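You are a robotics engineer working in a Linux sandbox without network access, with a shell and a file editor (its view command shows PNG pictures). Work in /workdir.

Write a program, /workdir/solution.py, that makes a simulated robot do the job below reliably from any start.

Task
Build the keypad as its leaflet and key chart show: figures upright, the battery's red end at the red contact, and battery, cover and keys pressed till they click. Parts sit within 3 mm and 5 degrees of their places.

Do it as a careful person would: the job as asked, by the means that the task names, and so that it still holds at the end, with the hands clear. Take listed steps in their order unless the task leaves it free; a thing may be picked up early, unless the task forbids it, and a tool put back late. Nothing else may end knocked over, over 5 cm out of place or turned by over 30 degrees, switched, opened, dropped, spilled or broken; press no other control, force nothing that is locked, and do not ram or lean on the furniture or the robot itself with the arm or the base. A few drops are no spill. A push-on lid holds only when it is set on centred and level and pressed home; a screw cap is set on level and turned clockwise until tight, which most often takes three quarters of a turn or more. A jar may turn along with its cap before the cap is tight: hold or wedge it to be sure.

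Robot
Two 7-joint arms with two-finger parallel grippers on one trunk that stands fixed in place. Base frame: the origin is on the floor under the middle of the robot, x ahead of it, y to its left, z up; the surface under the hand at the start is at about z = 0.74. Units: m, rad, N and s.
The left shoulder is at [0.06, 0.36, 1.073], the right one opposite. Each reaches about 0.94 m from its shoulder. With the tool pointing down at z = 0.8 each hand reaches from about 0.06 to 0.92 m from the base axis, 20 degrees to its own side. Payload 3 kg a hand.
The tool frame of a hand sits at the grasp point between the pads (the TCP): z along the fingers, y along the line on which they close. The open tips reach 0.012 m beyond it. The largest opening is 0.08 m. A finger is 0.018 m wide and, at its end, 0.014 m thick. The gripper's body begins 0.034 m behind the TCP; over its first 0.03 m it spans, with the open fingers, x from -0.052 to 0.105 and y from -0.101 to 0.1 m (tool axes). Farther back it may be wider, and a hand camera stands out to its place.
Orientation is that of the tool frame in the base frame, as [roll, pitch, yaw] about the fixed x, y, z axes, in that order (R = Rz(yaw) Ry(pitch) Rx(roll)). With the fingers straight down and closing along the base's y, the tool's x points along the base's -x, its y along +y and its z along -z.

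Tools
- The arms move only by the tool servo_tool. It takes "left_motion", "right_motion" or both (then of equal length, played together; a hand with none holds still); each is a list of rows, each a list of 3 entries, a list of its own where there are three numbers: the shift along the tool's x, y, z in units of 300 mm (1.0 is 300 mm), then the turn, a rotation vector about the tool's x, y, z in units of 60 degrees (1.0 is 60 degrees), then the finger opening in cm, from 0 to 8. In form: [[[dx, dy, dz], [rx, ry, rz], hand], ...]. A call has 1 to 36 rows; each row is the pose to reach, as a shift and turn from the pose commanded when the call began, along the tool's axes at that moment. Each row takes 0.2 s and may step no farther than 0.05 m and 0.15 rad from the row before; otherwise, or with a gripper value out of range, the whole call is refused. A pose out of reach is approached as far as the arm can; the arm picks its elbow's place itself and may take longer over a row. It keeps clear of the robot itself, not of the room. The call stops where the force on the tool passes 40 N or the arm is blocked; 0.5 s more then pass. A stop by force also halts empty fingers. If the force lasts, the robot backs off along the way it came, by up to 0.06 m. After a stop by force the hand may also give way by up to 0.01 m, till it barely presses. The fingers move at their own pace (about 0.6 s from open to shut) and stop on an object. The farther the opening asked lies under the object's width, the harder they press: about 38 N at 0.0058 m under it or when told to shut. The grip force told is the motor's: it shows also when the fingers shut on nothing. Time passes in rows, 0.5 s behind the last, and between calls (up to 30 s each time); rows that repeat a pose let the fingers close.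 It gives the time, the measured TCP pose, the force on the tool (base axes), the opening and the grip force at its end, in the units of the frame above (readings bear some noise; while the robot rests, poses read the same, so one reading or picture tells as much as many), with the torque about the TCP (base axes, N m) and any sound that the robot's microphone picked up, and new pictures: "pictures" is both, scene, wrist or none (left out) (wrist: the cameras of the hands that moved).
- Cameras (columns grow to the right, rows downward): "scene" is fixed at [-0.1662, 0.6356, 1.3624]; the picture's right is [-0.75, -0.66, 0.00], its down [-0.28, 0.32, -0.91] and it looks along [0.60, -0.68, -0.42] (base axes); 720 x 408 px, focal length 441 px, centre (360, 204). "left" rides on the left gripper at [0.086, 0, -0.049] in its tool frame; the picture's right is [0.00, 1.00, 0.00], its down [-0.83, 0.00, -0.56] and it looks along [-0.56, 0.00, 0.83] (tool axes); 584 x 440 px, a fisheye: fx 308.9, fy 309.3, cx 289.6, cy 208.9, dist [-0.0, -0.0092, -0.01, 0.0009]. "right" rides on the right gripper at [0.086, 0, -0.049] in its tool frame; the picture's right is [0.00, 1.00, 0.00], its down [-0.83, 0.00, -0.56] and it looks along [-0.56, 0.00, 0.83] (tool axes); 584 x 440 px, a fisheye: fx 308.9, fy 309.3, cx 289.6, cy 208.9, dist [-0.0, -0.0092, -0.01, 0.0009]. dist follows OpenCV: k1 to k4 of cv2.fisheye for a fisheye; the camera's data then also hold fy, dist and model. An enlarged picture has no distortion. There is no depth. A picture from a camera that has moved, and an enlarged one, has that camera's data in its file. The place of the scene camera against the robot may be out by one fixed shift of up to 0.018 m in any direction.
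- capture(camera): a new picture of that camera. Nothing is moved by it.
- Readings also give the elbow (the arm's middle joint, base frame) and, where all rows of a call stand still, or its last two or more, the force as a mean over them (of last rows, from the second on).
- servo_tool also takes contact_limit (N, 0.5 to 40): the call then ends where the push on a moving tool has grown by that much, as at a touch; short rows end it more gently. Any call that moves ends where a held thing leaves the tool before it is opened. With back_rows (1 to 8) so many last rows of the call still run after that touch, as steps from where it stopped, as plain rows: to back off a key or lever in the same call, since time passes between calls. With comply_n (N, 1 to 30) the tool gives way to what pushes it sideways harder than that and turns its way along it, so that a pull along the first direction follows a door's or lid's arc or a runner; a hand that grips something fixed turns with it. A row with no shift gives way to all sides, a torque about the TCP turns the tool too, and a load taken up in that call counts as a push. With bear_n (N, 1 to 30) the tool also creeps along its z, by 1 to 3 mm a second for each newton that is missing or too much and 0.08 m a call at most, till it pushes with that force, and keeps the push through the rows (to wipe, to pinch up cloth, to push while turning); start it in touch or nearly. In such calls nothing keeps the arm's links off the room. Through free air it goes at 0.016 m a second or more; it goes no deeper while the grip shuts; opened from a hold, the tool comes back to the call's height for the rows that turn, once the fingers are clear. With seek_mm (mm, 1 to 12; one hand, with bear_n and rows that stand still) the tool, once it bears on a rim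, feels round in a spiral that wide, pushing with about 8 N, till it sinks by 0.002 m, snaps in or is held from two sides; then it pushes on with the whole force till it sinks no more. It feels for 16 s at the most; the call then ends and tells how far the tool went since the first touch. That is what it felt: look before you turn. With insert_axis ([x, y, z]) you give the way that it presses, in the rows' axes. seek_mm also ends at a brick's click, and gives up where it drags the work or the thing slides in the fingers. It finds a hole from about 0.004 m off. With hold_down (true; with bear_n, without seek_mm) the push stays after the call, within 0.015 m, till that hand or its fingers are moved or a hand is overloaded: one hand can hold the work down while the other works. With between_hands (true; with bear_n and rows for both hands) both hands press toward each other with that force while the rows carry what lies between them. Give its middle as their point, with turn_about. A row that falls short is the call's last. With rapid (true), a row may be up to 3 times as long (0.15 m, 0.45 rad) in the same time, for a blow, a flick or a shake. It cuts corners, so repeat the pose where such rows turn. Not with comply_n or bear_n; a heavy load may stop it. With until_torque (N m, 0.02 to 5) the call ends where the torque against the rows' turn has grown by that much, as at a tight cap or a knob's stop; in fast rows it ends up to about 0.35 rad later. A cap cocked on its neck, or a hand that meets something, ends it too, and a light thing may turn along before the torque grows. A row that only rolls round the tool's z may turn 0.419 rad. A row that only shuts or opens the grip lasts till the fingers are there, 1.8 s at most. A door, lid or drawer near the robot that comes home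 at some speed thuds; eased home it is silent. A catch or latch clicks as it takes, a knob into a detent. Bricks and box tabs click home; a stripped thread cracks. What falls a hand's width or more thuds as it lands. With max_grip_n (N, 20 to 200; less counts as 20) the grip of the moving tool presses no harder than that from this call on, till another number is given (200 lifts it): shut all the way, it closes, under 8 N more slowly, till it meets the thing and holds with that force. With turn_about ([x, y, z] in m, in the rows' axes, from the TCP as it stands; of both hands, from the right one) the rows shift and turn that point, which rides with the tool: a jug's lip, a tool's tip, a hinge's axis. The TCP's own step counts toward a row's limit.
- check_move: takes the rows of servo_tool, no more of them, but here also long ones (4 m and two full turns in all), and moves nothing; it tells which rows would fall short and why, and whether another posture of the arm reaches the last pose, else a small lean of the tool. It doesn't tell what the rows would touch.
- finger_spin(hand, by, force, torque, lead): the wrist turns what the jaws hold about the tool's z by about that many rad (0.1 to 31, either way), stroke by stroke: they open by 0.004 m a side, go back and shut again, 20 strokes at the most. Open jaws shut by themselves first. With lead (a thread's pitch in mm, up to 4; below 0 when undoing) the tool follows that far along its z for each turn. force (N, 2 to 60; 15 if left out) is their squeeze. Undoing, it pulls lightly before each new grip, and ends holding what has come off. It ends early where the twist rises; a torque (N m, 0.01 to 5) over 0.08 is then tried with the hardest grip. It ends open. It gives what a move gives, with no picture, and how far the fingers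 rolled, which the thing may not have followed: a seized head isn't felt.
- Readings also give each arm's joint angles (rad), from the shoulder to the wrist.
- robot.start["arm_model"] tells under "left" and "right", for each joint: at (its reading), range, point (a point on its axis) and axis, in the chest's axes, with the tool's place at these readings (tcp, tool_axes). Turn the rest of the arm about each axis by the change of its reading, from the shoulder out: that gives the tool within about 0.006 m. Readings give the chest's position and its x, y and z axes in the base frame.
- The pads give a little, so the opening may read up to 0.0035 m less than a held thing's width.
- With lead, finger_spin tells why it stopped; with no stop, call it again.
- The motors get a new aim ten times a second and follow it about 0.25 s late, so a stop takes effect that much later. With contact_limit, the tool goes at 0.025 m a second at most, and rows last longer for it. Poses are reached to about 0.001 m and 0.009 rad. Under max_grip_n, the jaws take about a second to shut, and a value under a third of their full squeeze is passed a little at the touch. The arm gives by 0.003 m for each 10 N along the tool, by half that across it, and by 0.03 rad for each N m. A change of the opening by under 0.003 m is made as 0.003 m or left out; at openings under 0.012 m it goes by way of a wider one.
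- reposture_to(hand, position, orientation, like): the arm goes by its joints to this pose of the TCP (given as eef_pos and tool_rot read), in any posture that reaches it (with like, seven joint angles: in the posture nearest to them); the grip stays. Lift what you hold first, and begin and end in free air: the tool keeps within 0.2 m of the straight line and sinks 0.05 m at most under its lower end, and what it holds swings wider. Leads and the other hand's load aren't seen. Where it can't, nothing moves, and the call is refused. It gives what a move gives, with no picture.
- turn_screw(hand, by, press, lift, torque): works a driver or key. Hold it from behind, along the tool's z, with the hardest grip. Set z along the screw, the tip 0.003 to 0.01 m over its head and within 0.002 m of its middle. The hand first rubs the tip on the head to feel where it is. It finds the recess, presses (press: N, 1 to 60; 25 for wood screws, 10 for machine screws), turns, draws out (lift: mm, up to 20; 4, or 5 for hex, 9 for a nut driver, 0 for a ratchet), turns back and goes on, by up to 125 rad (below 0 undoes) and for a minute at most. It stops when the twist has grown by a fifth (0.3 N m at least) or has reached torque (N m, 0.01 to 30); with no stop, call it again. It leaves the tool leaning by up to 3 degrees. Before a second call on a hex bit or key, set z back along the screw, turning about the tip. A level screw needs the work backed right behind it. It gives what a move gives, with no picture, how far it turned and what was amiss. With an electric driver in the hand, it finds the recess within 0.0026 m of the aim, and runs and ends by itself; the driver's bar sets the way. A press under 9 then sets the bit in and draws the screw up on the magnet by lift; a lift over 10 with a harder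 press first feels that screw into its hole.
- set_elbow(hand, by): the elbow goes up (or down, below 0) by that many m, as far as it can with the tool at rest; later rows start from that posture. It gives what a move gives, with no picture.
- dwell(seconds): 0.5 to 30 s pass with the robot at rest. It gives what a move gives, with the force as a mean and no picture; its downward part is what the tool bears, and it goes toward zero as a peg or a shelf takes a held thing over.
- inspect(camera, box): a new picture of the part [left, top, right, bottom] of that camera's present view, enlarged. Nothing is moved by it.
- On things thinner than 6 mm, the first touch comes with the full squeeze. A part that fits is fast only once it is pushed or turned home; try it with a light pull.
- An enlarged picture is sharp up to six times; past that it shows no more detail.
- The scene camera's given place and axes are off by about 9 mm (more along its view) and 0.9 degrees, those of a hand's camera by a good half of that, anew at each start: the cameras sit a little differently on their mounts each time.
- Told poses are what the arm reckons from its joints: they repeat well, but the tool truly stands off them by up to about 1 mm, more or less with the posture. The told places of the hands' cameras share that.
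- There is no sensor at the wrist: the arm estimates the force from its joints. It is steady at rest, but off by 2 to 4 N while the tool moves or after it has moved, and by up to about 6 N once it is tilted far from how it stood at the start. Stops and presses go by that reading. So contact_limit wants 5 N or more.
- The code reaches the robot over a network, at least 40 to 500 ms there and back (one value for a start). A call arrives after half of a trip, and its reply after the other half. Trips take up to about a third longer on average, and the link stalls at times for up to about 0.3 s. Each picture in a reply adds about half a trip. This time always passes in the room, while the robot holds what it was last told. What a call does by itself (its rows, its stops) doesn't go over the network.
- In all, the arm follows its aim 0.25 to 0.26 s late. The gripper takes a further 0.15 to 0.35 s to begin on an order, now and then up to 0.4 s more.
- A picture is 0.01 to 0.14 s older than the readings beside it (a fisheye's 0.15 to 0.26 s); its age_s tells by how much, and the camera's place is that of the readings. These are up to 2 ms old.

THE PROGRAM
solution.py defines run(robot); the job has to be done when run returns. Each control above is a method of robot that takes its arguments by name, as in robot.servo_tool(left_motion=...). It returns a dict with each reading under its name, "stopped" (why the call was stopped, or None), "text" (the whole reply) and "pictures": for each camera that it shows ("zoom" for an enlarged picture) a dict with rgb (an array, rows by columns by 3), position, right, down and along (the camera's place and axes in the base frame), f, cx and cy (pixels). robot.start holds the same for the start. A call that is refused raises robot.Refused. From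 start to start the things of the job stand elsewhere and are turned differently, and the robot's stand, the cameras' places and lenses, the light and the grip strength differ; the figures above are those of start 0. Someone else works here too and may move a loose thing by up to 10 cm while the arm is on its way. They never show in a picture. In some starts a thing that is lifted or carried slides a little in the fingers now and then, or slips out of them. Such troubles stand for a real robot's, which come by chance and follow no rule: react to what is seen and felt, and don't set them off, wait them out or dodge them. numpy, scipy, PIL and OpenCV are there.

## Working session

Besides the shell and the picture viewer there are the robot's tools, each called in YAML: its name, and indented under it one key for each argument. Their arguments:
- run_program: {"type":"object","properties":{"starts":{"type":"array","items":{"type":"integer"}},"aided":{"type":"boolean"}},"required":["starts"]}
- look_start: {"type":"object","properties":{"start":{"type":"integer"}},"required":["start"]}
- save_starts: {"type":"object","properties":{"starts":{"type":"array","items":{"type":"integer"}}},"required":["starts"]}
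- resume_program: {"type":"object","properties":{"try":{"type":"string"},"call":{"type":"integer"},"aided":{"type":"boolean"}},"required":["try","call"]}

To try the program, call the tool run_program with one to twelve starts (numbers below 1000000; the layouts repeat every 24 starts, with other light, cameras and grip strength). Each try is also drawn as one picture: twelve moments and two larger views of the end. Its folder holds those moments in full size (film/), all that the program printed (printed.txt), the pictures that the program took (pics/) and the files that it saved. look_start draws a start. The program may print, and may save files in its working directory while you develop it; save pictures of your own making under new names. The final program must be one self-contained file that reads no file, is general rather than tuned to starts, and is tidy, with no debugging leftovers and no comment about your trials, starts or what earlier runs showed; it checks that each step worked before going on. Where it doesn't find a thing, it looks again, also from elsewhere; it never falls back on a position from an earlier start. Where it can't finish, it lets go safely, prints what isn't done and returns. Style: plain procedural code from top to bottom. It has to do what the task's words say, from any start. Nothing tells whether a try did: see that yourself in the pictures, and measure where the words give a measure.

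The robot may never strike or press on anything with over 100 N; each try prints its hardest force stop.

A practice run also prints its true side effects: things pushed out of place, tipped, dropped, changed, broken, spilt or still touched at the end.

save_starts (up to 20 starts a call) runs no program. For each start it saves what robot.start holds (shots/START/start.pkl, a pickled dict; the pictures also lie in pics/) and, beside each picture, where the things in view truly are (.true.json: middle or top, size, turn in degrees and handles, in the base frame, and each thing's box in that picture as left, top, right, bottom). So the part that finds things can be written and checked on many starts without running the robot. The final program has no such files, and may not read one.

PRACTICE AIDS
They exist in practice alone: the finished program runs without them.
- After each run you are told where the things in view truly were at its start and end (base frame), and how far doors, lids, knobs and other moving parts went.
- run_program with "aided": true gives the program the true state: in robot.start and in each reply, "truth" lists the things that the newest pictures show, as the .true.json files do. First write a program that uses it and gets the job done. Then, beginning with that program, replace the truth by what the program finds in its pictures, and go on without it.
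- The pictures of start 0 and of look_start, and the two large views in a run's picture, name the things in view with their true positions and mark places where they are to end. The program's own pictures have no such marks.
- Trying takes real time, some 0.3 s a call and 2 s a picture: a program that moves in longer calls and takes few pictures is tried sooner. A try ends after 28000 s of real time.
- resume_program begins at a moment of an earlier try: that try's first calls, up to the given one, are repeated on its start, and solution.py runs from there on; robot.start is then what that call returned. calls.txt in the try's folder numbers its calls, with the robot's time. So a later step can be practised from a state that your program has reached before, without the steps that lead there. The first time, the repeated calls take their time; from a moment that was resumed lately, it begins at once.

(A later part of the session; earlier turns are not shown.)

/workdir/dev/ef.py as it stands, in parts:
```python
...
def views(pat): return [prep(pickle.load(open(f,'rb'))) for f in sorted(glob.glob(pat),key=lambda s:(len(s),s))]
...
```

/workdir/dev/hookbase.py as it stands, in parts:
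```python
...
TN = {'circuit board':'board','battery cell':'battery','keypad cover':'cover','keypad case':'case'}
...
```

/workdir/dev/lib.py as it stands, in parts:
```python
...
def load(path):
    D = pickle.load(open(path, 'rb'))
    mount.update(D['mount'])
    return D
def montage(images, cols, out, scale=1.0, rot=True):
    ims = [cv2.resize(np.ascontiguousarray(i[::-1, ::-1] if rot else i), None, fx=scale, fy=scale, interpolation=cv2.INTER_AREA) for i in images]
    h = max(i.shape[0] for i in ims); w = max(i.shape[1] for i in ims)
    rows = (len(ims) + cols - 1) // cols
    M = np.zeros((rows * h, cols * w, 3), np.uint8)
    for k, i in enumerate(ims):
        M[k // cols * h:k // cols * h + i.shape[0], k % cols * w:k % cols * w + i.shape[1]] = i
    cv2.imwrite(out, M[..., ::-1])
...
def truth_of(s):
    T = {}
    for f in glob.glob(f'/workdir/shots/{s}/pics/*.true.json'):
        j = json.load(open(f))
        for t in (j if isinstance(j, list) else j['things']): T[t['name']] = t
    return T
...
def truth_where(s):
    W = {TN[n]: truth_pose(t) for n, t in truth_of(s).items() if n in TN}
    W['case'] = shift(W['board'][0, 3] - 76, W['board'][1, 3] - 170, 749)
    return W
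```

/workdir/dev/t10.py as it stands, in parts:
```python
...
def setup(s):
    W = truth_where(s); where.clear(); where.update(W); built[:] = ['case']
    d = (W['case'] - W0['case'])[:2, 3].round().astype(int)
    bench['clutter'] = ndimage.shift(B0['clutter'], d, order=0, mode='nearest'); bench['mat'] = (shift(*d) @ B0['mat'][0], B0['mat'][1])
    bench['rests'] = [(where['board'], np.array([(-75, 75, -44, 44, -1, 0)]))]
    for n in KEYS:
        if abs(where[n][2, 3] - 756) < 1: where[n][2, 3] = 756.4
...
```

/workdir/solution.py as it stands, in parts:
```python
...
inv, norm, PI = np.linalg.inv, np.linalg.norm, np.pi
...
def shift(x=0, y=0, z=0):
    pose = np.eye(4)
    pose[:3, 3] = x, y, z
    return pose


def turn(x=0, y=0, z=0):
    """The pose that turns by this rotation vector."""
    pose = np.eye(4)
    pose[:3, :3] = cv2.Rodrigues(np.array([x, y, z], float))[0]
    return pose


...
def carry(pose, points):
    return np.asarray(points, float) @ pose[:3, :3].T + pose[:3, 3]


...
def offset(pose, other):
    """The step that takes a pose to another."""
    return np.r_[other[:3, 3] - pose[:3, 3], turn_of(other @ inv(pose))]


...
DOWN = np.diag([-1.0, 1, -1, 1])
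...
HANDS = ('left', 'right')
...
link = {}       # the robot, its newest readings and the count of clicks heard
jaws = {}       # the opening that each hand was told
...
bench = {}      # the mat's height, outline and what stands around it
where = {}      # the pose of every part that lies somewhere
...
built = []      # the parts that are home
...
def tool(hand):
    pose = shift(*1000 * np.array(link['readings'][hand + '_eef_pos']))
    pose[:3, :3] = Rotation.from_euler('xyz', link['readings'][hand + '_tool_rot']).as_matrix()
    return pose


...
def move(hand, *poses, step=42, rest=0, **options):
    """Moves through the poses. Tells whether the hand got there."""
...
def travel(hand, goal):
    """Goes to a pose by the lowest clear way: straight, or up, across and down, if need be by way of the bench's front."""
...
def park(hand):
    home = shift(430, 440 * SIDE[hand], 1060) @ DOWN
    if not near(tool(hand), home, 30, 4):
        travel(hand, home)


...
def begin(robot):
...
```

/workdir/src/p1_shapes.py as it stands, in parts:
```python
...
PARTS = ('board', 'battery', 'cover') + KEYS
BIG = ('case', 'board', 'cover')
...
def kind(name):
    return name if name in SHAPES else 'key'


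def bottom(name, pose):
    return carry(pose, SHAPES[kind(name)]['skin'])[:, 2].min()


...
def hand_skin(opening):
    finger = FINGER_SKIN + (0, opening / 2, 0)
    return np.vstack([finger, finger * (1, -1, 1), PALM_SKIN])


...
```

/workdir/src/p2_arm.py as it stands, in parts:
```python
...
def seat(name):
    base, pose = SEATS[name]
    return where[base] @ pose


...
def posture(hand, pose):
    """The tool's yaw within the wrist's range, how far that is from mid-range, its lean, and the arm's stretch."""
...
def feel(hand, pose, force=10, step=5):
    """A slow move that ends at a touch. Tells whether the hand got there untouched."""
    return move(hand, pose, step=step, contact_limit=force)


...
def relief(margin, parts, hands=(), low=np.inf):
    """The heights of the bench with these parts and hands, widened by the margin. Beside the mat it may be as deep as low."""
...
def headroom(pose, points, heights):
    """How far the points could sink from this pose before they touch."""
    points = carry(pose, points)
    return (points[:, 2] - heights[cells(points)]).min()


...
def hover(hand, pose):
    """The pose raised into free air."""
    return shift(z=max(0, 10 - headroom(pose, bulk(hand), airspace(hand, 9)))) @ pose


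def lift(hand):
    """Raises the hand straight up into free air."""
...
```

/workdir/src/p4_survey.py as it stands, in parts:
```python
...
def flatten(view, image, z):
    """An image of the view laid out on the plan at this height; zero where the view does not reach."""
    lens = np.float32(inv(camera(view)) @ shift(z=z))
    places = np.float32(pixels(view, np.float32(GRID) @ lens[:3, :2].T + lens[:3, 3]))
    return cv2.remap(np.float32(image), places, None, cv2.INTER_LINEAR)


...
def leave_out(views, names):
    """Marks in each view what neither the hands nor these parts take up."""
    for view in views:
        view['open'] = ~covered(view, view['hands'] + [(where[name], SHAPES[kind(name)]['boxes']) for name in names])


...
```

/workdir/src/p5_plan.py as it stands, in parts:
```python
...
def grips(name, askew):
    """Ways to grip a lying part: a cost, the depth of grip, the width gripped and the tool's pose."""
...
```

View /workdir/dev/m.png

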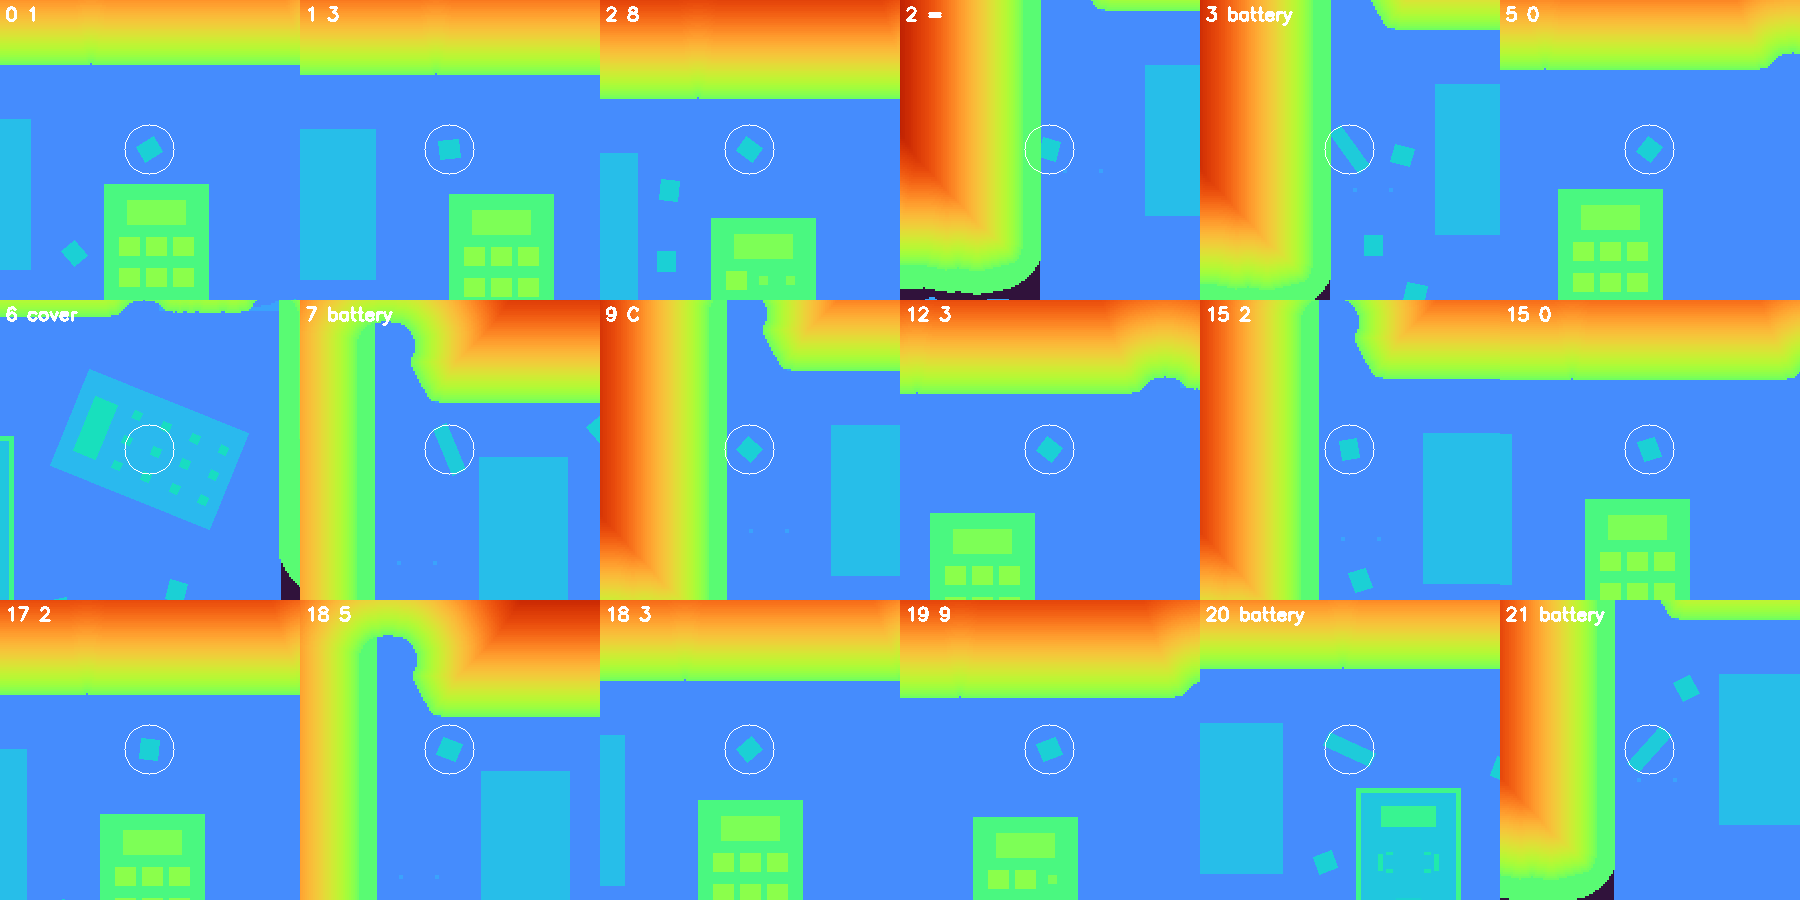

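```bash
cd /workdir && cat > dev/t12.py <<'EOF'
__name__ = 'x'
exec(open('/workdir/dev/t10.py').read())
cases = [(0,'1'),(1,'3'),(2,'8'),(5,'0'),(6,'cover'),(7,'battery'),(12,'3'),(15,'0'),(17,'2'),(18,'5'),(18,'3'),(19,'9'),(20,'battery')]
for s, name in cases:
  out = []
  for stage in (0, 1, 3):
    setup(s)
    for n in PARTS[:stage]:
        if n != name: where[n] = seat(n); built.append(n)
    best = []
    reliefs = relief(1, where, low=bottom(name, where[name]))
    for (cost, depth, width, pose), hand in product(grips(name, kind(name)=='key'), HANDS):
        st = posture(hand, pose)
        if st[3] < 720 and abs(st[1]) < 2.8:
            best.append((headroom(pose, hand_skin(width + 4.4), reliefs), st[3], cost))
    best = np.array(best); ok = best[:, 0] > 1.8
    out.append(f'{stage}: max {best[:,0].max():.1f} n {ok.sum()} cost {best[ok,2].min() if ok.any() else 0:.1f} minstretch {best[ok,1].min() if ok.any() else 0:.0f}')
  print(s, name, ' | '.join(out))
print('mat', B0['mat'][0][:2,3]-W0['case'][:2,3], B0['mat'][1])
for s in (0,2,3,21,9,15):
    T = truth_of(s); c = truth_where(s)['case'][:3,3]
    for n,t in T.items():
        if n not in TN: print(s, n, (1000*np.array(t['centre'])-c*(1,1,0)).round(), t.get('size'), t.get('foot_top_z'), t.get('yaw'))
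EOF
python3 dev/t12.py
```

```text
0 1 0: max 10.3 n 21 cost 2.8 minstretch 686 | 1: max 10.3 n 8 cost 2.8 minstretch 700 | 3: max -3.6 n 0 cost 0.0 minstretch 0
1 3 0: max 9.0 n 5 cost 3.0 minstretch 709 | 1: max 9.0 n 5 cost 3.0 minstretch 709 | 3: max -0.8 n 0 cost 0.0 minstretch 0
2 8 0: max 6.2 n 7 cost 3.0 minstretch 711 | 1: max 2.8 n 3 cost 3.1 minstretch 711 | 3: max -0.2 n 0 cost 0.0 minstretch 0
5 0 0: max 10.3 n 31 cost 2.8 minstretch 696 | 1: max 10.3 n 26 cost 2.8 minstretch 697 | 3: max 9.0 n 3 cost 2.8 minstretch 717
6 cover 0: max -1.8 n 0 cost 0.0 minstretch 0 | 1: max -1.8 n 0 cost 0.0 minstretch 0 | 3: max -1.8 n 0 cost 0.0 minstretch 0
7 battery 0: max 0.9 n 0 cost 0.0 minstretch 0 | 1: max 0.9 n 0 cost 0.0 minstretch 0 | 3: max 0.9 n 0 cost 0.0 minstretch 0
12 3 0: max 4.1 n 4 cost 3.1 minstretch 713 | 1: max 4.1 n 4 cost 3.1 minstretch 713 | 3: max 1.1 n 0 cost 0.0 minstretch 0
15 0 0: max 10.3 n 47 cost 0.3 minstretch 678 | 1: max 10.3 n 35 cost 0.3 minstretch 690 | 3: max -0.2 n 0 cost 0.0 minstretch 0
17 2 0: max -7.1 n 0 cost 0.0 minstretch 0 | 1: max -7.1 n 0 cost 0.0 minstretch 0 | 3: max -10.1 n 0 cost 0.0 minstretch 0
18 5 0: max -3.0 n 0 cost 0.0 minstretch 0 | 1: max -1.9 n 0 cost 0.0 minstretch 0 | 3: max -1.9 n 0 cost 0.0 minstretch 0
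18 3 0: max 5.7 n 5 cost 3.0 minstretch 707 | 1: max 4.8 n 3 cost 3.0 minstretch 717 | 3: max -11.5 n 0 cost 0.0 minstretch 0
19 9 0: max -7.1 n 0 cost 0.0 minstretch 0 | 1: max -7.1 n 0 cost 0.0 minstretch 0 | 3: max -10.1 n 0 cost 0.0 minstretch 0
20 battery 0: max -8.0 n 0 cost 0.0 minstretch 0 | 1: max -8.0 n 0 cost 0.0 minstretch 0 | 3: max -12.8 n 0 cost 0.0 minstretch 0
mat [49.  0.] [[-319.  319. -247.  247.   -1.    0.]]
0 peg [-120. -375.  746.] [0.072, 0.017, 0.012] [0.74, 0.752] 5.0
2 peg [-120.  365.  746.] [0.072, 0.017, 0.012] [0.74, 0.752] -6.0
3 peg [-120. -375.  746.] [0.072, 0.017, 0.012] [0.74, 0.752] 5.0
21 peg [-120.  365.  746.] [0.072, 0.017, 0.012] [0.74, 0.752] -6.0
9 peg [-120.  365.  746.] [0.072, 0.017, 0.012] [0.74, 0.752] -6.0
15 peg [-120.  365.  746.] [0.072, 0.017, 0.012] [0.74, 0.752] -6.0
```

```bash
cd /workdir && cat > dev/t13.py <<'EOF'
exec(open('/workdir/dev/lib.py').read())
D = load('/workdir/runs/016_start21/views.pkl'); views = D['views'][:8]
print(views[0]['rgb'].shape, truth_where(21)['case'][:3,3])
montage([v['rgb'] for v in views[:6]], 3, '/workdir/dev/m.png', 0.85)
EOF
python3 dev/t13.py
```

```text
(584, 584, 3) [740.   5. 749.]
```

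View /workdir/dev/m.png

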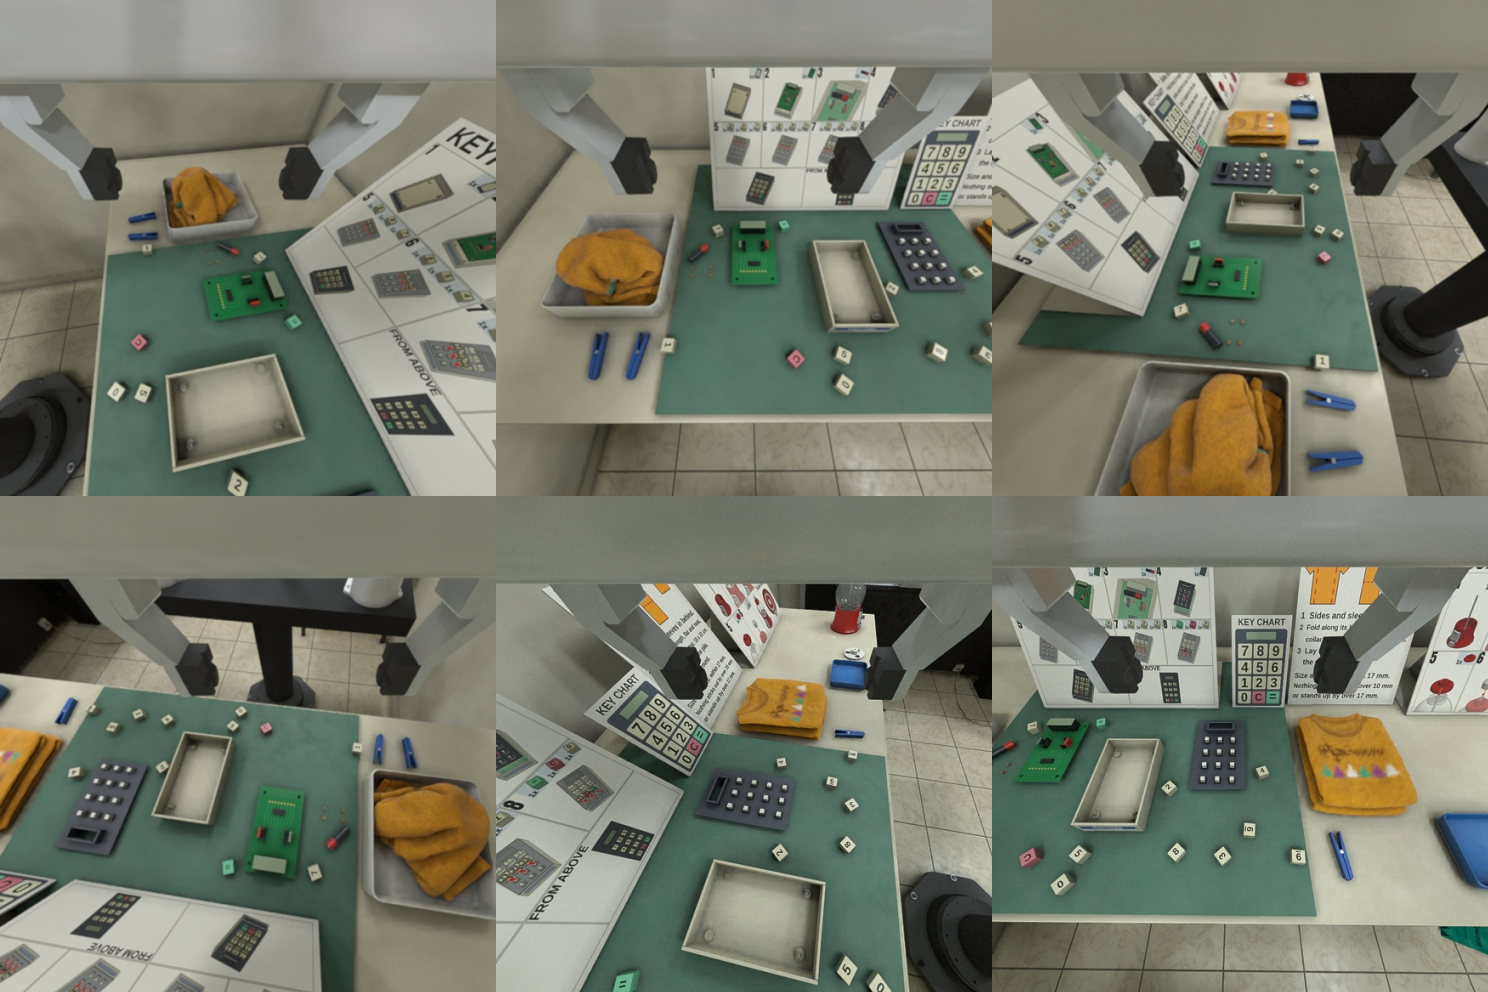

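```bash
cd /workdir && cat > dev/t14.py <<'EOF'
exec(open('/workdir/dev/lib.py').read())
D = load('/workdir/runs/016_start21/views.pkl'); views = D['views'][:18]
c = truth_where(21)['case'][:3,3]
leave_out(views, [])
zs = np.arange(738, 1060, 3)
cost = []
gr = [cv2.GaussianBlur(np.log(v['rgb'].astype(np.float32).mean(axis=2) + 5), (0,0), 0.8) for v in views]
gr = [g - cv2.GaussianBlur(g, (0,0), 4) for g in gr]
for z in zs:
    L = [flatten(v, g, z) for v, g in zip(views, gr)]; O = [flatten(v, v['open'], z) > 0.99 for v in views]
    L = [l * o for l, o in zip(L, O)]
    N = [l / np.sqrt(cv2.GaussianBlur(l * l, (0,0), 2.5) + 3e-4) for l in L]
    S = sum(N); Q = sum(n * n for n in N); K = sum(np.float32(o) for o in O)
    cost.append(cv2.GaussianBlur((S * S - Q) / np.maximum(K * (K - 1), 12), (0,0), 2.5))
cost = np.array(cost); H = zs[cost.argmax(axis=0)]; C = cost.max(axis=0)
im = cv2.applyColorMap(np.uint8(np.clip(np.sqrt(np.maximum(H - 738, 0)) * 14, 0, 255)), cv2.COLORMAP_TURBO)[..., ::-1].copy(); im[C < 0.15] = 0
montage([im[50:450]], 1, '/workdir/dev/m.png', 2)
ok = C > 0.25
X, Y = GRID[..., 0] - c[0], GRID[..., 1] - c[1]
for nm, m in (('leaflet', (X > 212) & (X < 330) & (Y > -100) & (Y < 280)), ('chart', (X > 212) & (X < 300) & (Y > -270) & (Y < -160))):
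    m = m & ok; A = np.c_[X[m], np.ones(m.sum())]; h = H[m]; w = np.ones(len(h))
    for _ in range(30):
        p = np.linalg.lstsq(A * w[:, None], h * w, rcond=None)[0]; w = 1 / np.sqrt(1 + ((A @ p - h) / 3) ** 2)
    print(nm, p, 'foot', (749 - p[1]) / p[0], np.degrees(np.arctan(p[0])))
for y in range(316, 460, 6):
    m = (abs(Y - y) < 3) & (X > -30) & (X < 130) & (C > 0.15); print(y, np.percentile(H[m], (10, 50, 90)) if m.any() else None, end=' | ')
print()
for y in range(-316, -460, -8):
    m = (abs(Y - y) < 3) & (X > -10) & (X < 130) & (C > 0.15); print(y, np.percentile(H[m], (10, 50, 90)) if m.any() else None, end=' | ')
EOF
python3 dev/t14.py
```

```text
leaflet [  1.68452523 412.56276268] foot 199.7222907844069 59.30497659010828
chart [  1.80081932 372.2110196 ] foot 209.23197386525624 60.95646361777814
316 [744. 759. 843.] | 322 [741. 756. 840.] | 328 [786. 789. 789.] | 334 [789. 789. 789.] | 340 [789. 789. 789.] | 346 [753. 789. 840.] | 352 [753. 810. 861.] | 358 [784.5 810.  861. ] | 364 [753. 801. 852.] | 370 [747. 798. 849.] | 376 [765. 807. 846.] | 382 [762. 810. 843.] | 388 [762. 810. 828.] | 394 [765.  807.  830.1] | 400 [765. 810. 840.] | 406 [759. 810. 840.] | 412 [753. 795. 840.] | 418 [750. 792. 846.] | 424 [747. 801. 849.] | 430 [744. 801. 849.] | 436 [738. 810. 849.] | 442 [738. 813. 858.] | 448 [807.  826.5 885. ] | 454 [771. 819. 879.] | 
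-316 [750. 750. 918.] | -324 [741. 759. 858.] | -332 [744. 750. 780.] | -340 [753. 777. 780.] | -348 [777. 780. 780.] | -356 [738. 777. 780.] | -364 [774. 780. 783.] | -372 [777. 780. 783.] | -380 [774. 777. 780.] | -388 [777. 777. 780.] | -396 [777. 777. 777.] | -404 [774. 777. 777.] | -412 [774. 777. 777.] | -420 [771. 774. 777.] | -428 [773.1 777.  780. ] | -436 [774. 777. 780.] | -444 [774. 774. 777.] | -452 [771. 774. 780.] | 
```

View /workdir/dev/m.png

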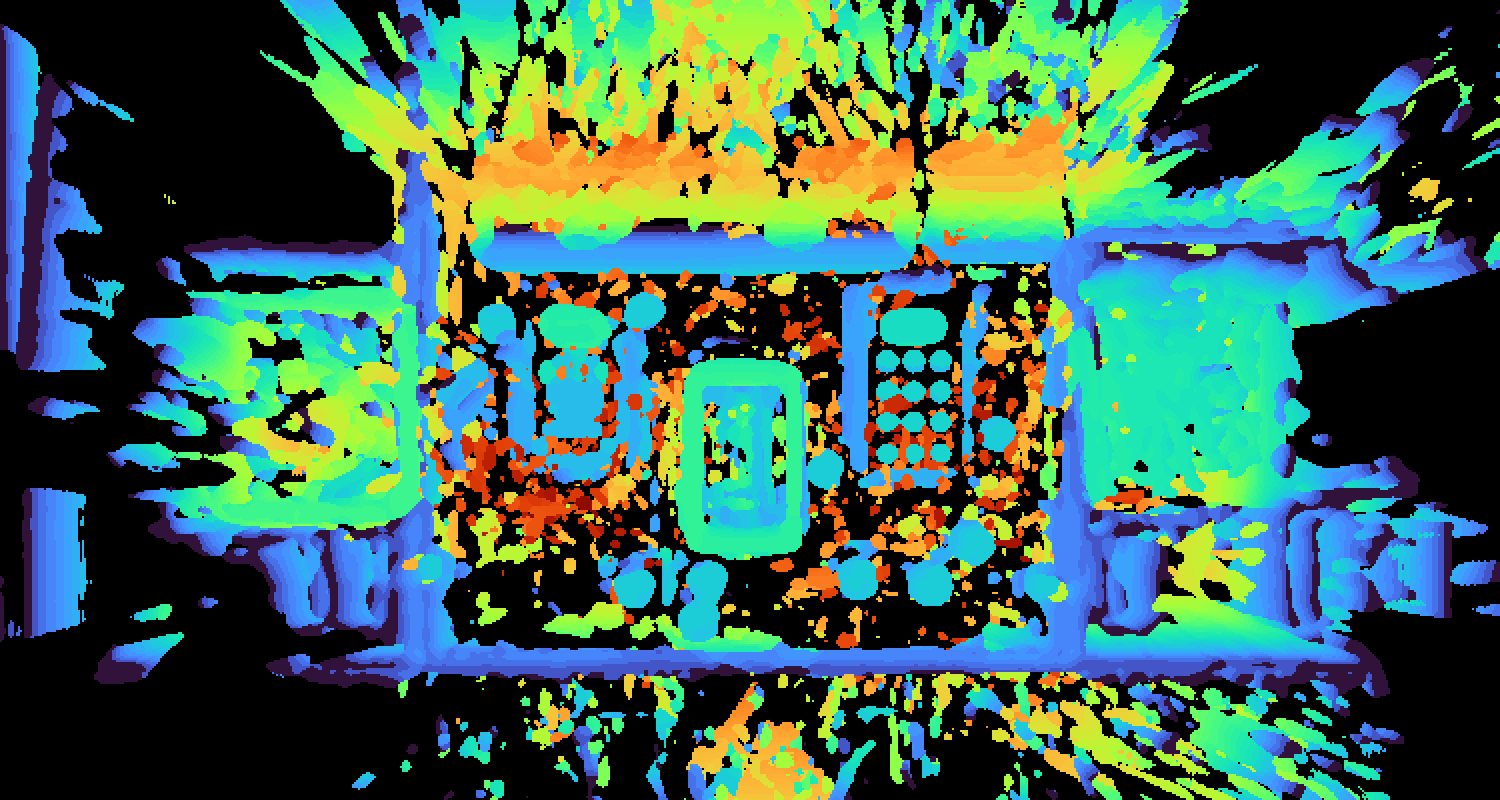

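```bash
cd /workdir && cat > dev/hookbase.py <<'EOF'


# ======== dev hook
import pickle, time
np.set_printoptions(precision=2, suppress=True, linewidth=200)
VIEWS = []
_zoom = zoom
def zoom(hand, points):
    v = _zoom(hand, points)
    VIEWS.append(v); v['n'] = len(VIEWS) - 1
    return v
def dump(name='views.pkl', **more):
    pickle.dump(dict(views=[{k: (x if k != 'blurred' else {}) for k, x in v.items() if k != 'colours'} for v in VIEWS], mount=mount, where=where, tint=tint, **more), open(name, 'wb'))
TN = {'circuit board':'board','battery cell':'battery','keypad cover':'cover','keypad case':'case'}
TN.update({w+' key cap':k for w,k in zip('zero one two three four five six seven eight nine clear total'.split(),'0123456789C=')})
def truth_pose(t):
    n = TN[t['name']]; c = 1000 * np.array(t['centre'])
    if n in ('board', 'cover', 'case'): c[2] = 1000 * t['foot_top_z'][0]
    return shift(*c) @ turn(z=np.radians(t['yaw'] + 90))
EOF
cat > dev/hook2.py <<'EOF'

def run(robot):
    begin(robot)
    W = {TN[t['name']]: truth_pose(t) for t in robot.start['truth'] if t['name'] in TN}
    W['case'] = shift(W['board'][0, 3] - 76, W['board'][1, 3] - 170, 749)
    where.update(W); bench['level'] = 749
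    park('right')
    hand = 'left'; jaws[hand] = 20
    spot = np.array([650, 300.])
    for ly, lx, yaw in [(0, 0, 0), (-0.6, 0, 0), (-0.75, 0, 0), (-0.9, 0, 0), (-1.05, 0, 0), (-1.2, 0, 0), (0.45, 0, 0), (0.6, 0, 0), (0.8, 0, 0), (-0.9, 0.15, 0), (-0.9, -0.15, 0)]:
        att = turn(z=(-PI + 0.9 if ly < 0 else 0.9 * 0)) @ DOWN @ turn(y=ly) @ turn(x=lx) if ly < 0 else DOWN @ turn(y=ly)
        if att[0, 2] < -0.01: att = turn(z=PI) @ att
        pose = shift(*spot, 0) @ att
        low = carry(pose, hand_skin(20))[:, 2].min()
        pose = shift(z=749 - low) @ pose
        print('try', ly, lx, posture(hand, pose)[1::2])
        try:
            travel(hand, hover(hand, pose))
            feel(hand, shift(z=6) @ pose, 12)
            ok = feel(hand, shift(z=-25) @ pose, 8, step=1)
            T = tool(hand)
            print(ly, lx, 'free' if ok else 'touch', 'model lowest', carry(T, hand_skin(20))[:, 2].min().round(1), 'tcp', T[:3, 3], 'down in tool', -T[2, :3], link['readings']['left_wrist_force'], link['readings']['left_ft_torque'])
            lift(hand)
        except Trouble as e: print(e)
    for lean in (0.3, 0.6):
        att = turn(z=-0.35) @ turn(y=-lean) @ turn(z=-PI) @ DOWN
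        pose = shift(820, 90, 900) @ att
        travel(hand, pose)
        for d in (80, 110, 140):
            move(hand, shift(d * 0.94, -d * 0.34, 0) @ pose, step=10, rest=3)
            print('reach', lean, d, posture(hand, shift(d * 0.94, -d * 0.34, 0) @ pose)[1::2], posture(hand, tool(hand))[3], offset(shift(d * 0.94, -d * 0.34, 0) @ pose, tool(hand)), link['readings']['left_joint angles'])
EOF
cat src/p*.py dev/hookbase.py dev/hook2.py > solution.py; python3 - <<'EOF'
exec(open('/workdir/dev/lib.py').read())
for s in range(24):
    W = truth_where(s)
    d = min(norm(W[n][:2,3]-(620,300)) for n in W if n not in BIG)
    print(s, W['case'][:2,3], round(d), end=' | ')
print(DOWN @ turn(y=-0.6))
for s in range(6):
    S = pickle.load(open(f'/workdir/shots/{s}/start.pkl','rb')); print(S['chest position'], S['chest axes'])
EOF
```

```text
0 [740.  55.] 98 | 1 [790. 155.] 16 | 2 [ 740. -145.] 149 | 3 [740.  55.] 63 | 4 [740.   5.] 57 | 5 [740. -45.] 57 | 6 [790. 155.] 33 | 7 [740.  55.] 41 | 8 [740. 105.] 34 | 9 [740. 155.] 38 | 10 [740.  55.] 105 | 11 [740.  55.] 76 | 12 [740.   5.] 101 | 13 [740. 155.] 10 | 14 [740. -45.] 39 | 15 [740. 155.] 32 | 16 [740. 155.] 14 | 17 [740.  55.] 68 | 18 [740.  55.] 103 | 19 [740. 105.] 28 | 20 [ 740. -145.] 105 | 21 [740.   5.] 22 | 22 [740.  55.] 13 | 23 [740. 155.] 41 | [[-0.82533561  0.          0.56464247  0.        ]
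 [ 0.          1.          0.          0.        ]
 [-0.56464247  0.         -0.82533561  0.        ]
 [ 0.          0.          0.          1.        ]]
[0.0, 0.0, 1.0731] [[1.0, 0.0, 0.0], [0.0, 1.0, 0.0], [0.0, 0.0, 1.0]]
[0.0001, 0.0001, 1.0729] [[1.0, -0.0004, 0.0], [0.0004, 1.0, 0.0], [0.0, 0.0, 1.0]]
[-0.0001, 0.0, 1.0731] [[1.0, 0.0, 0.0], [0.0, 1.0, 0.0], [0.0, 0.0, 1.0]]
[-0.0002, -0.0001, 1.073] [[1.0, 0.0, 0.0], [0.0, 1.0, 0.0], [0.0, 0.0, 1.0]]
[-0.0001, -0.0, 1.073] [[1.0, 0.0, 0.0], [0.0, 1.0, 0.0], [0.0, 0.0, 1.0]]
[0.0002, -0.0, 1.0729] [[1.0, 0.0, 0.0], [0.0, 1.0, 0.0], [0.0, 0.0, 1.0]]
```

```bash
cd /workdir && python3 - <<'EOF'
s = open('dev/hook2.py').read()
a = s.index("    for ly, lx, yaw"); b = s.index("        pose = shift(*spot, 0)")
s = s[:a] + """    for ly, lx in [(0, 0), (0.75, 0), (0.9, 0), (1.05, 0), (1.2, 0), (0.9, 0.15), (0.9, -0.15), (-0.45, 0), (-0.6, 0), (-0.75, 0)]:
        att = turn(z=PI * (ly > 0)) @ DOWN @ turn(y=ly) @ turn(z=lx)
""" + s[b:]
s = s.replace("np.array([650, 300.])", "np.array([675, 325.])")
open('dev/hook2.py','w').write(s)
EOF
cat src/p*.py dev/hookbase.py dev/hook2.py > solution.py
```

```text
(no output)
```

run_program:
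  starts: [0]
  aided: true

```text
start 0: the program ran to its end; ended at 133 s after 50 calls; force stops 0; side effects: none; picture: runs/017_start0/film.png
truly, at the start (base frame, m): circuit board middle [0.816, 0.225, 0.77], turned -90.0 degrees; battery cell middle [0.665, 0.139, 0.756], turned 154.0 degrees; keypad cover middle [0.815, -0.115, 0.76], turned -90.0 degrees; seven key cap middle [0.849, 0.35, 0.756], turned 116.0 degrees; eight key cap middle [0.62, -0.178, 0.756], turned 171.0 degrees; nine key cap middle [0.6, -0.06, 0.756], turned 82.0 degrees; four key cap middle [0.597, 0.061, 0.756], turned 129.0 degrees; five key cap middle [0.688, 0.22, 0.756], turned 128.0 degrees; six key cap middle [0.743, -0.193, 0.756], turned 86.0 degrees; one key cap middle [0.861, 0.062, 0.756], turned -58.0 degrees; two key cap middle [0.757, 0.137, 0.756], turned -140.0 degrees; three key cap middle [0.699, -0.079, 0.756], turned 115.0 degrees; zero key cap middle [0.588, -0.231, 0.756], turned 11.0 degrees; clear key cap middle [0.837, 0.31, 0.756], turned 145.0 degrees; total key cap middle [0.596, 0.205, 0.756], turned -62.0 degrees; peg middle [0.62, -0.32, 0.746], turned 5.0 degrees
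truly, at the end (base frame, m): circuit board middle [0.816, 0.225, 0.77], turned -90.0 degrees; battery cell middle [0.665, 0.139, 0.756], turned 154.0 degrees; keypad cover middle [0.815, -0.115, 0.76], turned -90.0 degrees; seven key cap middle [0.849, 0.35, 0.756], turned 116.0 degrees; eight key cap middle [0.62, -0.178, 0.756], turned 171.0 degrees; nine key cap middle [0.6, -0.06, 0.756], turned 82.0 degrees; four key cap middle [0.597, 0.061, 0.756], turned 128.0 degrees; five key cap middle [0.688, 0.22, 0.756], turned 128.0 degrees; six key cap middle [0.743, -0.193, 0.756], turned 86.0 degrees; one key cap middle [0.861, 0.062, 0.756], turned -58.0 degrees; two key cap middle [0.757, 0.137, 0.756], turned -140.0 degrees; three key cap middle [0.699, -0.079, 0.756], turned 115.0 degrees; zero key cap middle [0.588, -0.231, 0.756], turned 11.0 degrees; clear key cap middle [0.837, 0.31, 0.756], turned 145.0 degrees; total key cap middle [0.596, 0.205, 0.756], turned -63.0 degrees; keypad leaflet middle [1.041, 0.105, 0.882], turned -90.0 degrees
2] [0.5, 1.4, 0.2] [-0.19, 0.04, -0.03]
try 1.05 0 (np.float64(-2.2993452428595074), np.float64(475.44202618153247))
1.05 0 touch model lowest 804.8 tcp [675.5 325.4 830.6] down in tool [-0.86  0.    0.51] [0.1, 1.9, -1.9] [-0.19, -0.09, -0.14]
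try 1.2 0 (np.float64(-2.2993452428595074), np.float64(471.74945238868577))
the left hand did not get where it was sent
try 0.9 0.15 (np.float64(-2.449345242859507), np.float64(468.5459215224886))
0.9 0.15 touch model lowest 748.4 tcp [675.1 325.7 766.4] down in tool [-0.77  0.12  0.63] [1.3, 0.9, -1.4] [-0.16, -0.09, -0.01]
try 0.9 -0.15 (np.float64(-2.149345242859507), np.float64(468.5459215224886))
0.9 -0.15 touch model lowest 747.5 tcp [674.4 324.3 766.1] down in tool [-0.78 -0.12  0.62] [0.0, 2.3, 0.8] [-0.12, -0.09, -0.09]
try -0.45 0 (np.float64(0.8422474107302862), np.float64(474.8971994613533))
-0.45 0 touch model lowest 748.7 tcp [674.9 324.9 763.9] down in tool [0.43 0.01 0.9 ] [0.1, 4.2, -1.1] [-0.36, -0.03, -0.03]
try -0.6 0 (np.float64(0.8422474107302862), np.float64(461.76109810733055))
-0.6 0 touch model lowest 737.8 tcp [675.3 325.4 763.9] down in tool [0.56 0.   0.83] [2.4, 0.6, -1.0] [-0.04, 0.03, 0.12]
try -0.75 0 (np.float64(0.8422474107302862), np.float64(452.0062576912838))
-0.75 0 touch model lowest 734.6 tcp [674.5 325.5 777.1] down in tool [0.68 0.   0.74] [1.0, -1.0, 2.8] [-0.09, 0.23, 0.09]
reach 0.3 80 (np.float64(-2.3643239167898855), np.float64(741.2634144628482)) 717.8391421411403 [-22.6   7.4   0.2  -0.    0.   -0. ] [0.082, 1.508, 1.312, 0.449, -1.36, 1.222, -2.971]
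reach 0.3 110 (np.float64(-2.3641540645668933), np.float64(771.2508925783515)) 717.7293716923399 [-50.3  18.3   0.4  -0.    0.   -0. ] [0.082, 1.508, 1.311, 0.447, -1.36, 1.222, -2.971]
reach 0.3 140 (np.float64(-2.3639949753296854), np.float64(801.2384059306773)) 717.5506624926574 [-78.8  28.2  -0.4  -0.    0.   -0. ] [0.084, 1.51, 1.311, 0.445, -1.358, 1.22, -2.971]
reach 0.6 80 (np.float64(-2.3643239167898855), np.float64(698.9277830346248)) 698.822581733425 [-0.4 -0.1 -0.3 -0.   0.   0. ] [-0.154, 1.489, 1.251, 0.853, -1.532, 0.826, -2.719]
reach 0.6 110 (np.float64(-2.3641540645668933), np.float64(728.8357515593993)) 716.8812344505685 [-10.9    3.2    0.2   -0.01  -0.    -0.  ] [0.145, 1.595, 1.295, 0.332, -1.393, 0.857, -2.993]
reach 0.6 140 (np.float64(-2.3639949753296854), np.float64(758.7500315312609)) 717.0188654611125 [-38.9   12.9    0.2   -0.01  -0.01   0.  ] [0.133, 1.59, 1.288, 0.356, -1.4, 0.853, -2.976]
```

```bash
cd /workdir && head -12 runs/017_start0/printed.txt; cat runs/017_start0/calls.txt | sed -n 1,50p | cut -c1-200; python3 - <<'EOF'
import pickle
S = pickle.load(open('/workdir/shots/0/start.pkl','rb'))
for h in ('left','right'):
    print(h, S['arm_model'][h])
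EOF
```

```text
try 0 0 (np.float64(0.8422474107302862), np.float64(538.2759024387452))
0 0 touch model lowest 748.5 tcp [674.9 325.  760.9] down in tool [-0.  0.  1.] [-0.5, 0.7, 0.0] [-0.15, -0.02, 0.17]
try 0.75 0 (np.float64(-2.2993452428595074), np.float64(464.4862532375972))
0.75 0 touch model lowest 748.6 tcp [674.8 324.7 763.8] down in tool [-0.68  0.    0.73] [1.1, 0.5, 0.0] [-0.15, 0.11, 0.02]
try 0.9 0 (np.float64(-2.2993452428595074), np.float64(469.3367715536456))
0.9 0 touch model lowest 746.4 tcp [675.4 325.  763.4] down in tool [-0.78  0.    0.62] [0.5, 1.4, 0.2] [-0.19, 0.04, -0.03]
try 1.05 0 (np.float64(-2.2993452428595074), np.float64(475.44202618153247))
1.05 0 touch model lowest 804.8 tcp [675.5 325.4 830.6] down in tool [-0.86  0.    0.51] [0.1, 1.9, -1.9] [-0.19, -0.09, -0.14]
try 1.2 0 (np.float64(-2.2993452428595074), np.float64(471.74945238868577))
the left hand did not get where it was sent
try 0.9 0.15 (np.float64(-2.449345242859507), np.float64(468.5459215224886))
0.9 0.15 touch model lowest 748.4 tcp [675.1 325.7 766.4] down in tool [-0.77  0.12  0.63] [1.3, 0.9, -1.4] [-0.16, -0.09, -0.01]
1 3.1 s servo_tool
2 6.6 s servo_tool
3 9.7 s servo_tool
4 12.5 s servo_tool
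5 14.4 s servo_tool
6 19.6 s servo_tool
7 22.7 s servo_tool
8 25.7 s servo_tool
9 29.0 s servo_tool
10 30.9 s servo_tool
11 32.8 s servo_tool
12 35.9 s servo_tool
13 39.3 s servo_tool
14 41.2 s servo_tool
15 43.3 s servo_tool
16 44.3 s servo_tool
17 46.8 s servo_tool
18 47.7 s servo_tool
19 48.9 s servo_tool
20 51.0 s servo_tool
21 54.0 s servo_tool
22 57.0 s servo_tool
23 58.8 s servo_tool
24 61.3 s servo_tool
25 64.4 s servo_tool
26 67.2 s servo_tool
27 69.1 s servo_tool
28 74.2 s servo_tool
29 78.1 s servo_tool
30 81.1 s servo_tool
31 83.9 s servo_tool
32 85.7 s servo_tool
33 87.7 s servo_tool
34 90.7 s servo_tool
35 96.0 s servo_tool
36 98.1 s servo_tool
37 100.0 s servo_tool
38 103.1 s servo_tool
39 108.1 s servo_tool
40 109.5 s servo_tool
41 111.6 s servo_tool
42 116.7 s servo_tool
43 120.8 s servo_tool
44 122.7 s servo_tool
45 123.6 s servo_tool
46 124.6 s servo_tool
47 127.0 s servo_tool
48 130.3 s servo_tool
49 131.9 s servo_tool
50 132.8 s servo_tool
left {'at': [0.08709, 0.07924, 0.04206, 2.03139, -0.00401, 1.03166, 0.13125], 'range': [[-2.86234, 2.86234], [-1.72788, 1.72788], [-2.86234, 2.86234], [0.10472, 3.03687], [-2.86234, 2.86234], [-0.57596, 3.12414], [-3.64774, 2.07694]], 'point': [[0.06, 0.36, 0.0], [0.06, 0.36, 0.0], [0.0849, 0.3578, 0.315], [0.1665, 0.3472, 0.3085], [0.5351, 0.2989, 0.1819], [0.5351, 0.2989, 0.1819], [0.6223, 0.2874, 0.0749]], 'axis': [[0.0, 0.0, -1.0], [0.087, 0.9962, 0.0], [-0.0788, 0.0069, -0.9969], [0.1287, 0.9917, -0.0033], [-0.8505, 0.1121, 0.5139], [0.1308, 0.9914, 0.0001], [0.0006, -0.0002, 1.0]], 'slides': [False, False, False, False, False, False, False], 'tcp': [0.6223, 0.2875, -0.0251], 'tool_axes': [[-1.0, -0.0001, 0.0006], [-0.0001, 1.0, 0.0002], [-0.0006, 0.0002, -1.0]]}
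right {'at': [0.18291, 0.16005, 0.11048, 2.02161, -0.02129, 0.96115, 0.30404], 'range': [[-2.86234, 2.86234], [-1.72788, 1.72788], [-2.86234, 2.86234], [0.10472, 3.03687], [-2.86234, 2.86234], [-0.57596, 3.12414], [-3.64774, 2.07694]], 'point': [[0.06, -0.36, 0.0], [0.06, -0.36, 0.0], [0.1095, -0.3508, 0.312], [0.1875, -0.3272, 0.2989], [0.5334, -0.2204, 0.1466], [0.5334, -0.2204, 0.1466], [0.6173, -0.1941, 0.0396]], 'axis': [[0.0, 0.0, 1.0], [-0.1819, 0.9833, 0.0], [0.1567, 0.029, 0.9872], [-0.2877, 0.9575, 0.0176], [0.7821, 0.2455, -0.5728], [-0.2995, 0.9541, 0.0001], [-0.0002, 0.0, -1.0]], 'slides': [False, False, False, False, False, False, False], 'tcp': [0.6173, -0.1941, -0.0604], 'tool_axes': [[-1.0, -0.0001, 0.0002], [-0.0001, 1.0, 0.0], [-0.0002, 0.0, -1.0]]}
```

View /workdir/runs/017_start0/film.png

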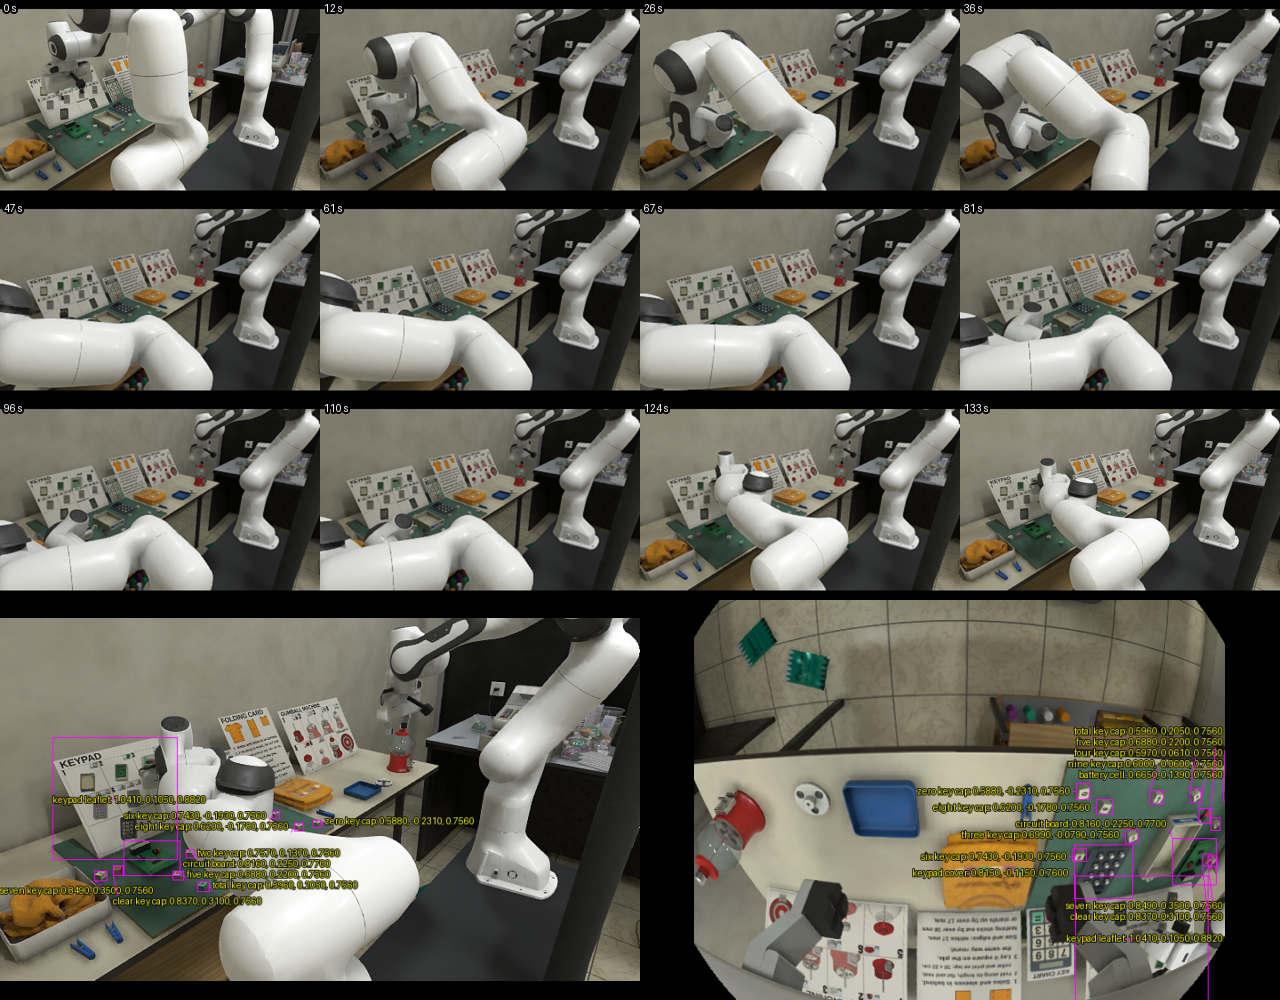

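```bash
cd /workdir && python3 - <<'EOF'
exec(open('/workdir/dev/lib.py').read())
rows=[]
for s in range(24):
    W = truth_where(s); c = W['case'][:3,3]
    for n in W:
        d = min(norm(W[n][:3,3]-(60,360*k,1073)) for k in (1,-1))
        rows.append((round(d), s, n, (W[n][:2,3]-c[:2]).round().tolist()))
    if c[1] > 150: print(s, c, [(n, (W[n][:2,3]-c[:2]).round().tolist()) for n in W if W[n][0,3]-c[0] > 86 and abs(W[n][1,3]-c[1]) < 130])
for r in sorted(rows)[::-1][:22]: print(r)
EOF
cat > dev/hook2.py <<'EOF'

def run(robot):
    begin(robot)
    W = {TN[t['name']]: truth_pose(t) for t in robot.start['truth'] if t['name'] in TN}
    W['case'] = shift(W['board'][0, 3] - 76, W['board'][1, 3] - 170, 749)
    where.update(W); bench['level'] = 749
    park('right')
    hand = 'left'; jaws[hand] = 20
    c = W['case'][:3, 3]; first = True
    for ly, d, y in [(0.6, d, 0) for d in (30, 38, 46, 54, 60, 66, 72, 78)] + [(0.6, 66, y) for y in (62, 66, 70, 74)] + [(0.75, d, 0) for d in (38, 50, 60, 66, 72, 78)]:
        pose = shift(c[0] + 84 + d, c[1] + y, 800) @ turn(z=PI) @ DOWN @ turn(y=ly)
        try:
            if first: travel(hand, shift(z=60) @ pose)
            first = False
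            move(hand, pose, step=10, rest=2)
            ok = feel(hand, shift(z=-40) @ pose, 8, step=1)
            T = tool(hand)
            print(ly, d, y, 'free' if ok else 'touch', T[:3, 3] - c * (1, 1, 0), 'model', round(headroom(T, hand_skin(20), relief(0, where)), 1))
            move(hand, pose, step=10)
        except Trouble as e: print(e)
EOF
cat src/p*.py dev/hookbase.py dev/hook2.py > solution.py
```

```text
1 [790. 155. 749.] [('3', [131.0, 52.0])]
6 [790. 155. 749.] []
9 [740. 155. 749.] [('7', [179.0, 106.0])]
13 [740. 155. 749.] [('9', [166.0, -8.0]), ('5', [115.0, 89.0]), ('3', [127.0, -49.0])]
15 [740. 155. 749.] [('0', [136.0, -12.0])]
16 [740. 155. 749.] [('4', [164.0, -59.0])]
23 [740. 155. 749.] []
(940, 7, '1', [179.0, 94.0])
(939, 17, '2', [151.0, 3.0])
(939, 16, '4', [164.0, -59.0])
(938, 11, '9', [147.0, -105.0])
(937, 12, '3', [150.0, -67.0])
(935, 19, '9', [154.0, -24.0])
(934, 10, 'battery', [169.0, 78.0])
(930, 12, '5', [173.0, 163.0])
(930, 1, '3', [131.0, 52.0])
(928, 18, '3', [137.0, 1.0])
(928, 14, '3', [163.0, -91.0])
(928, 13, '9', [166.0, -8.0])
(926, 6, 'cover', [73.0, -188.0])
(924, 21, '=', [149.0, 99.0])
(922, 2, '8', [155.0, 14.0])
(921, 9, '7', [179.0, 106.0])
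(921, 4, '3', [133.0, -71.0])
(921, 1, 'cover', [78.0, -213.0])
(913, 4, '5', [131.0, 80.0])
(912, 18, '5', [173.0, 246.0])
(912, 0, '1', [121.0, 7.0])
(910, 19, 'battery', [160.0, 104.0])
```

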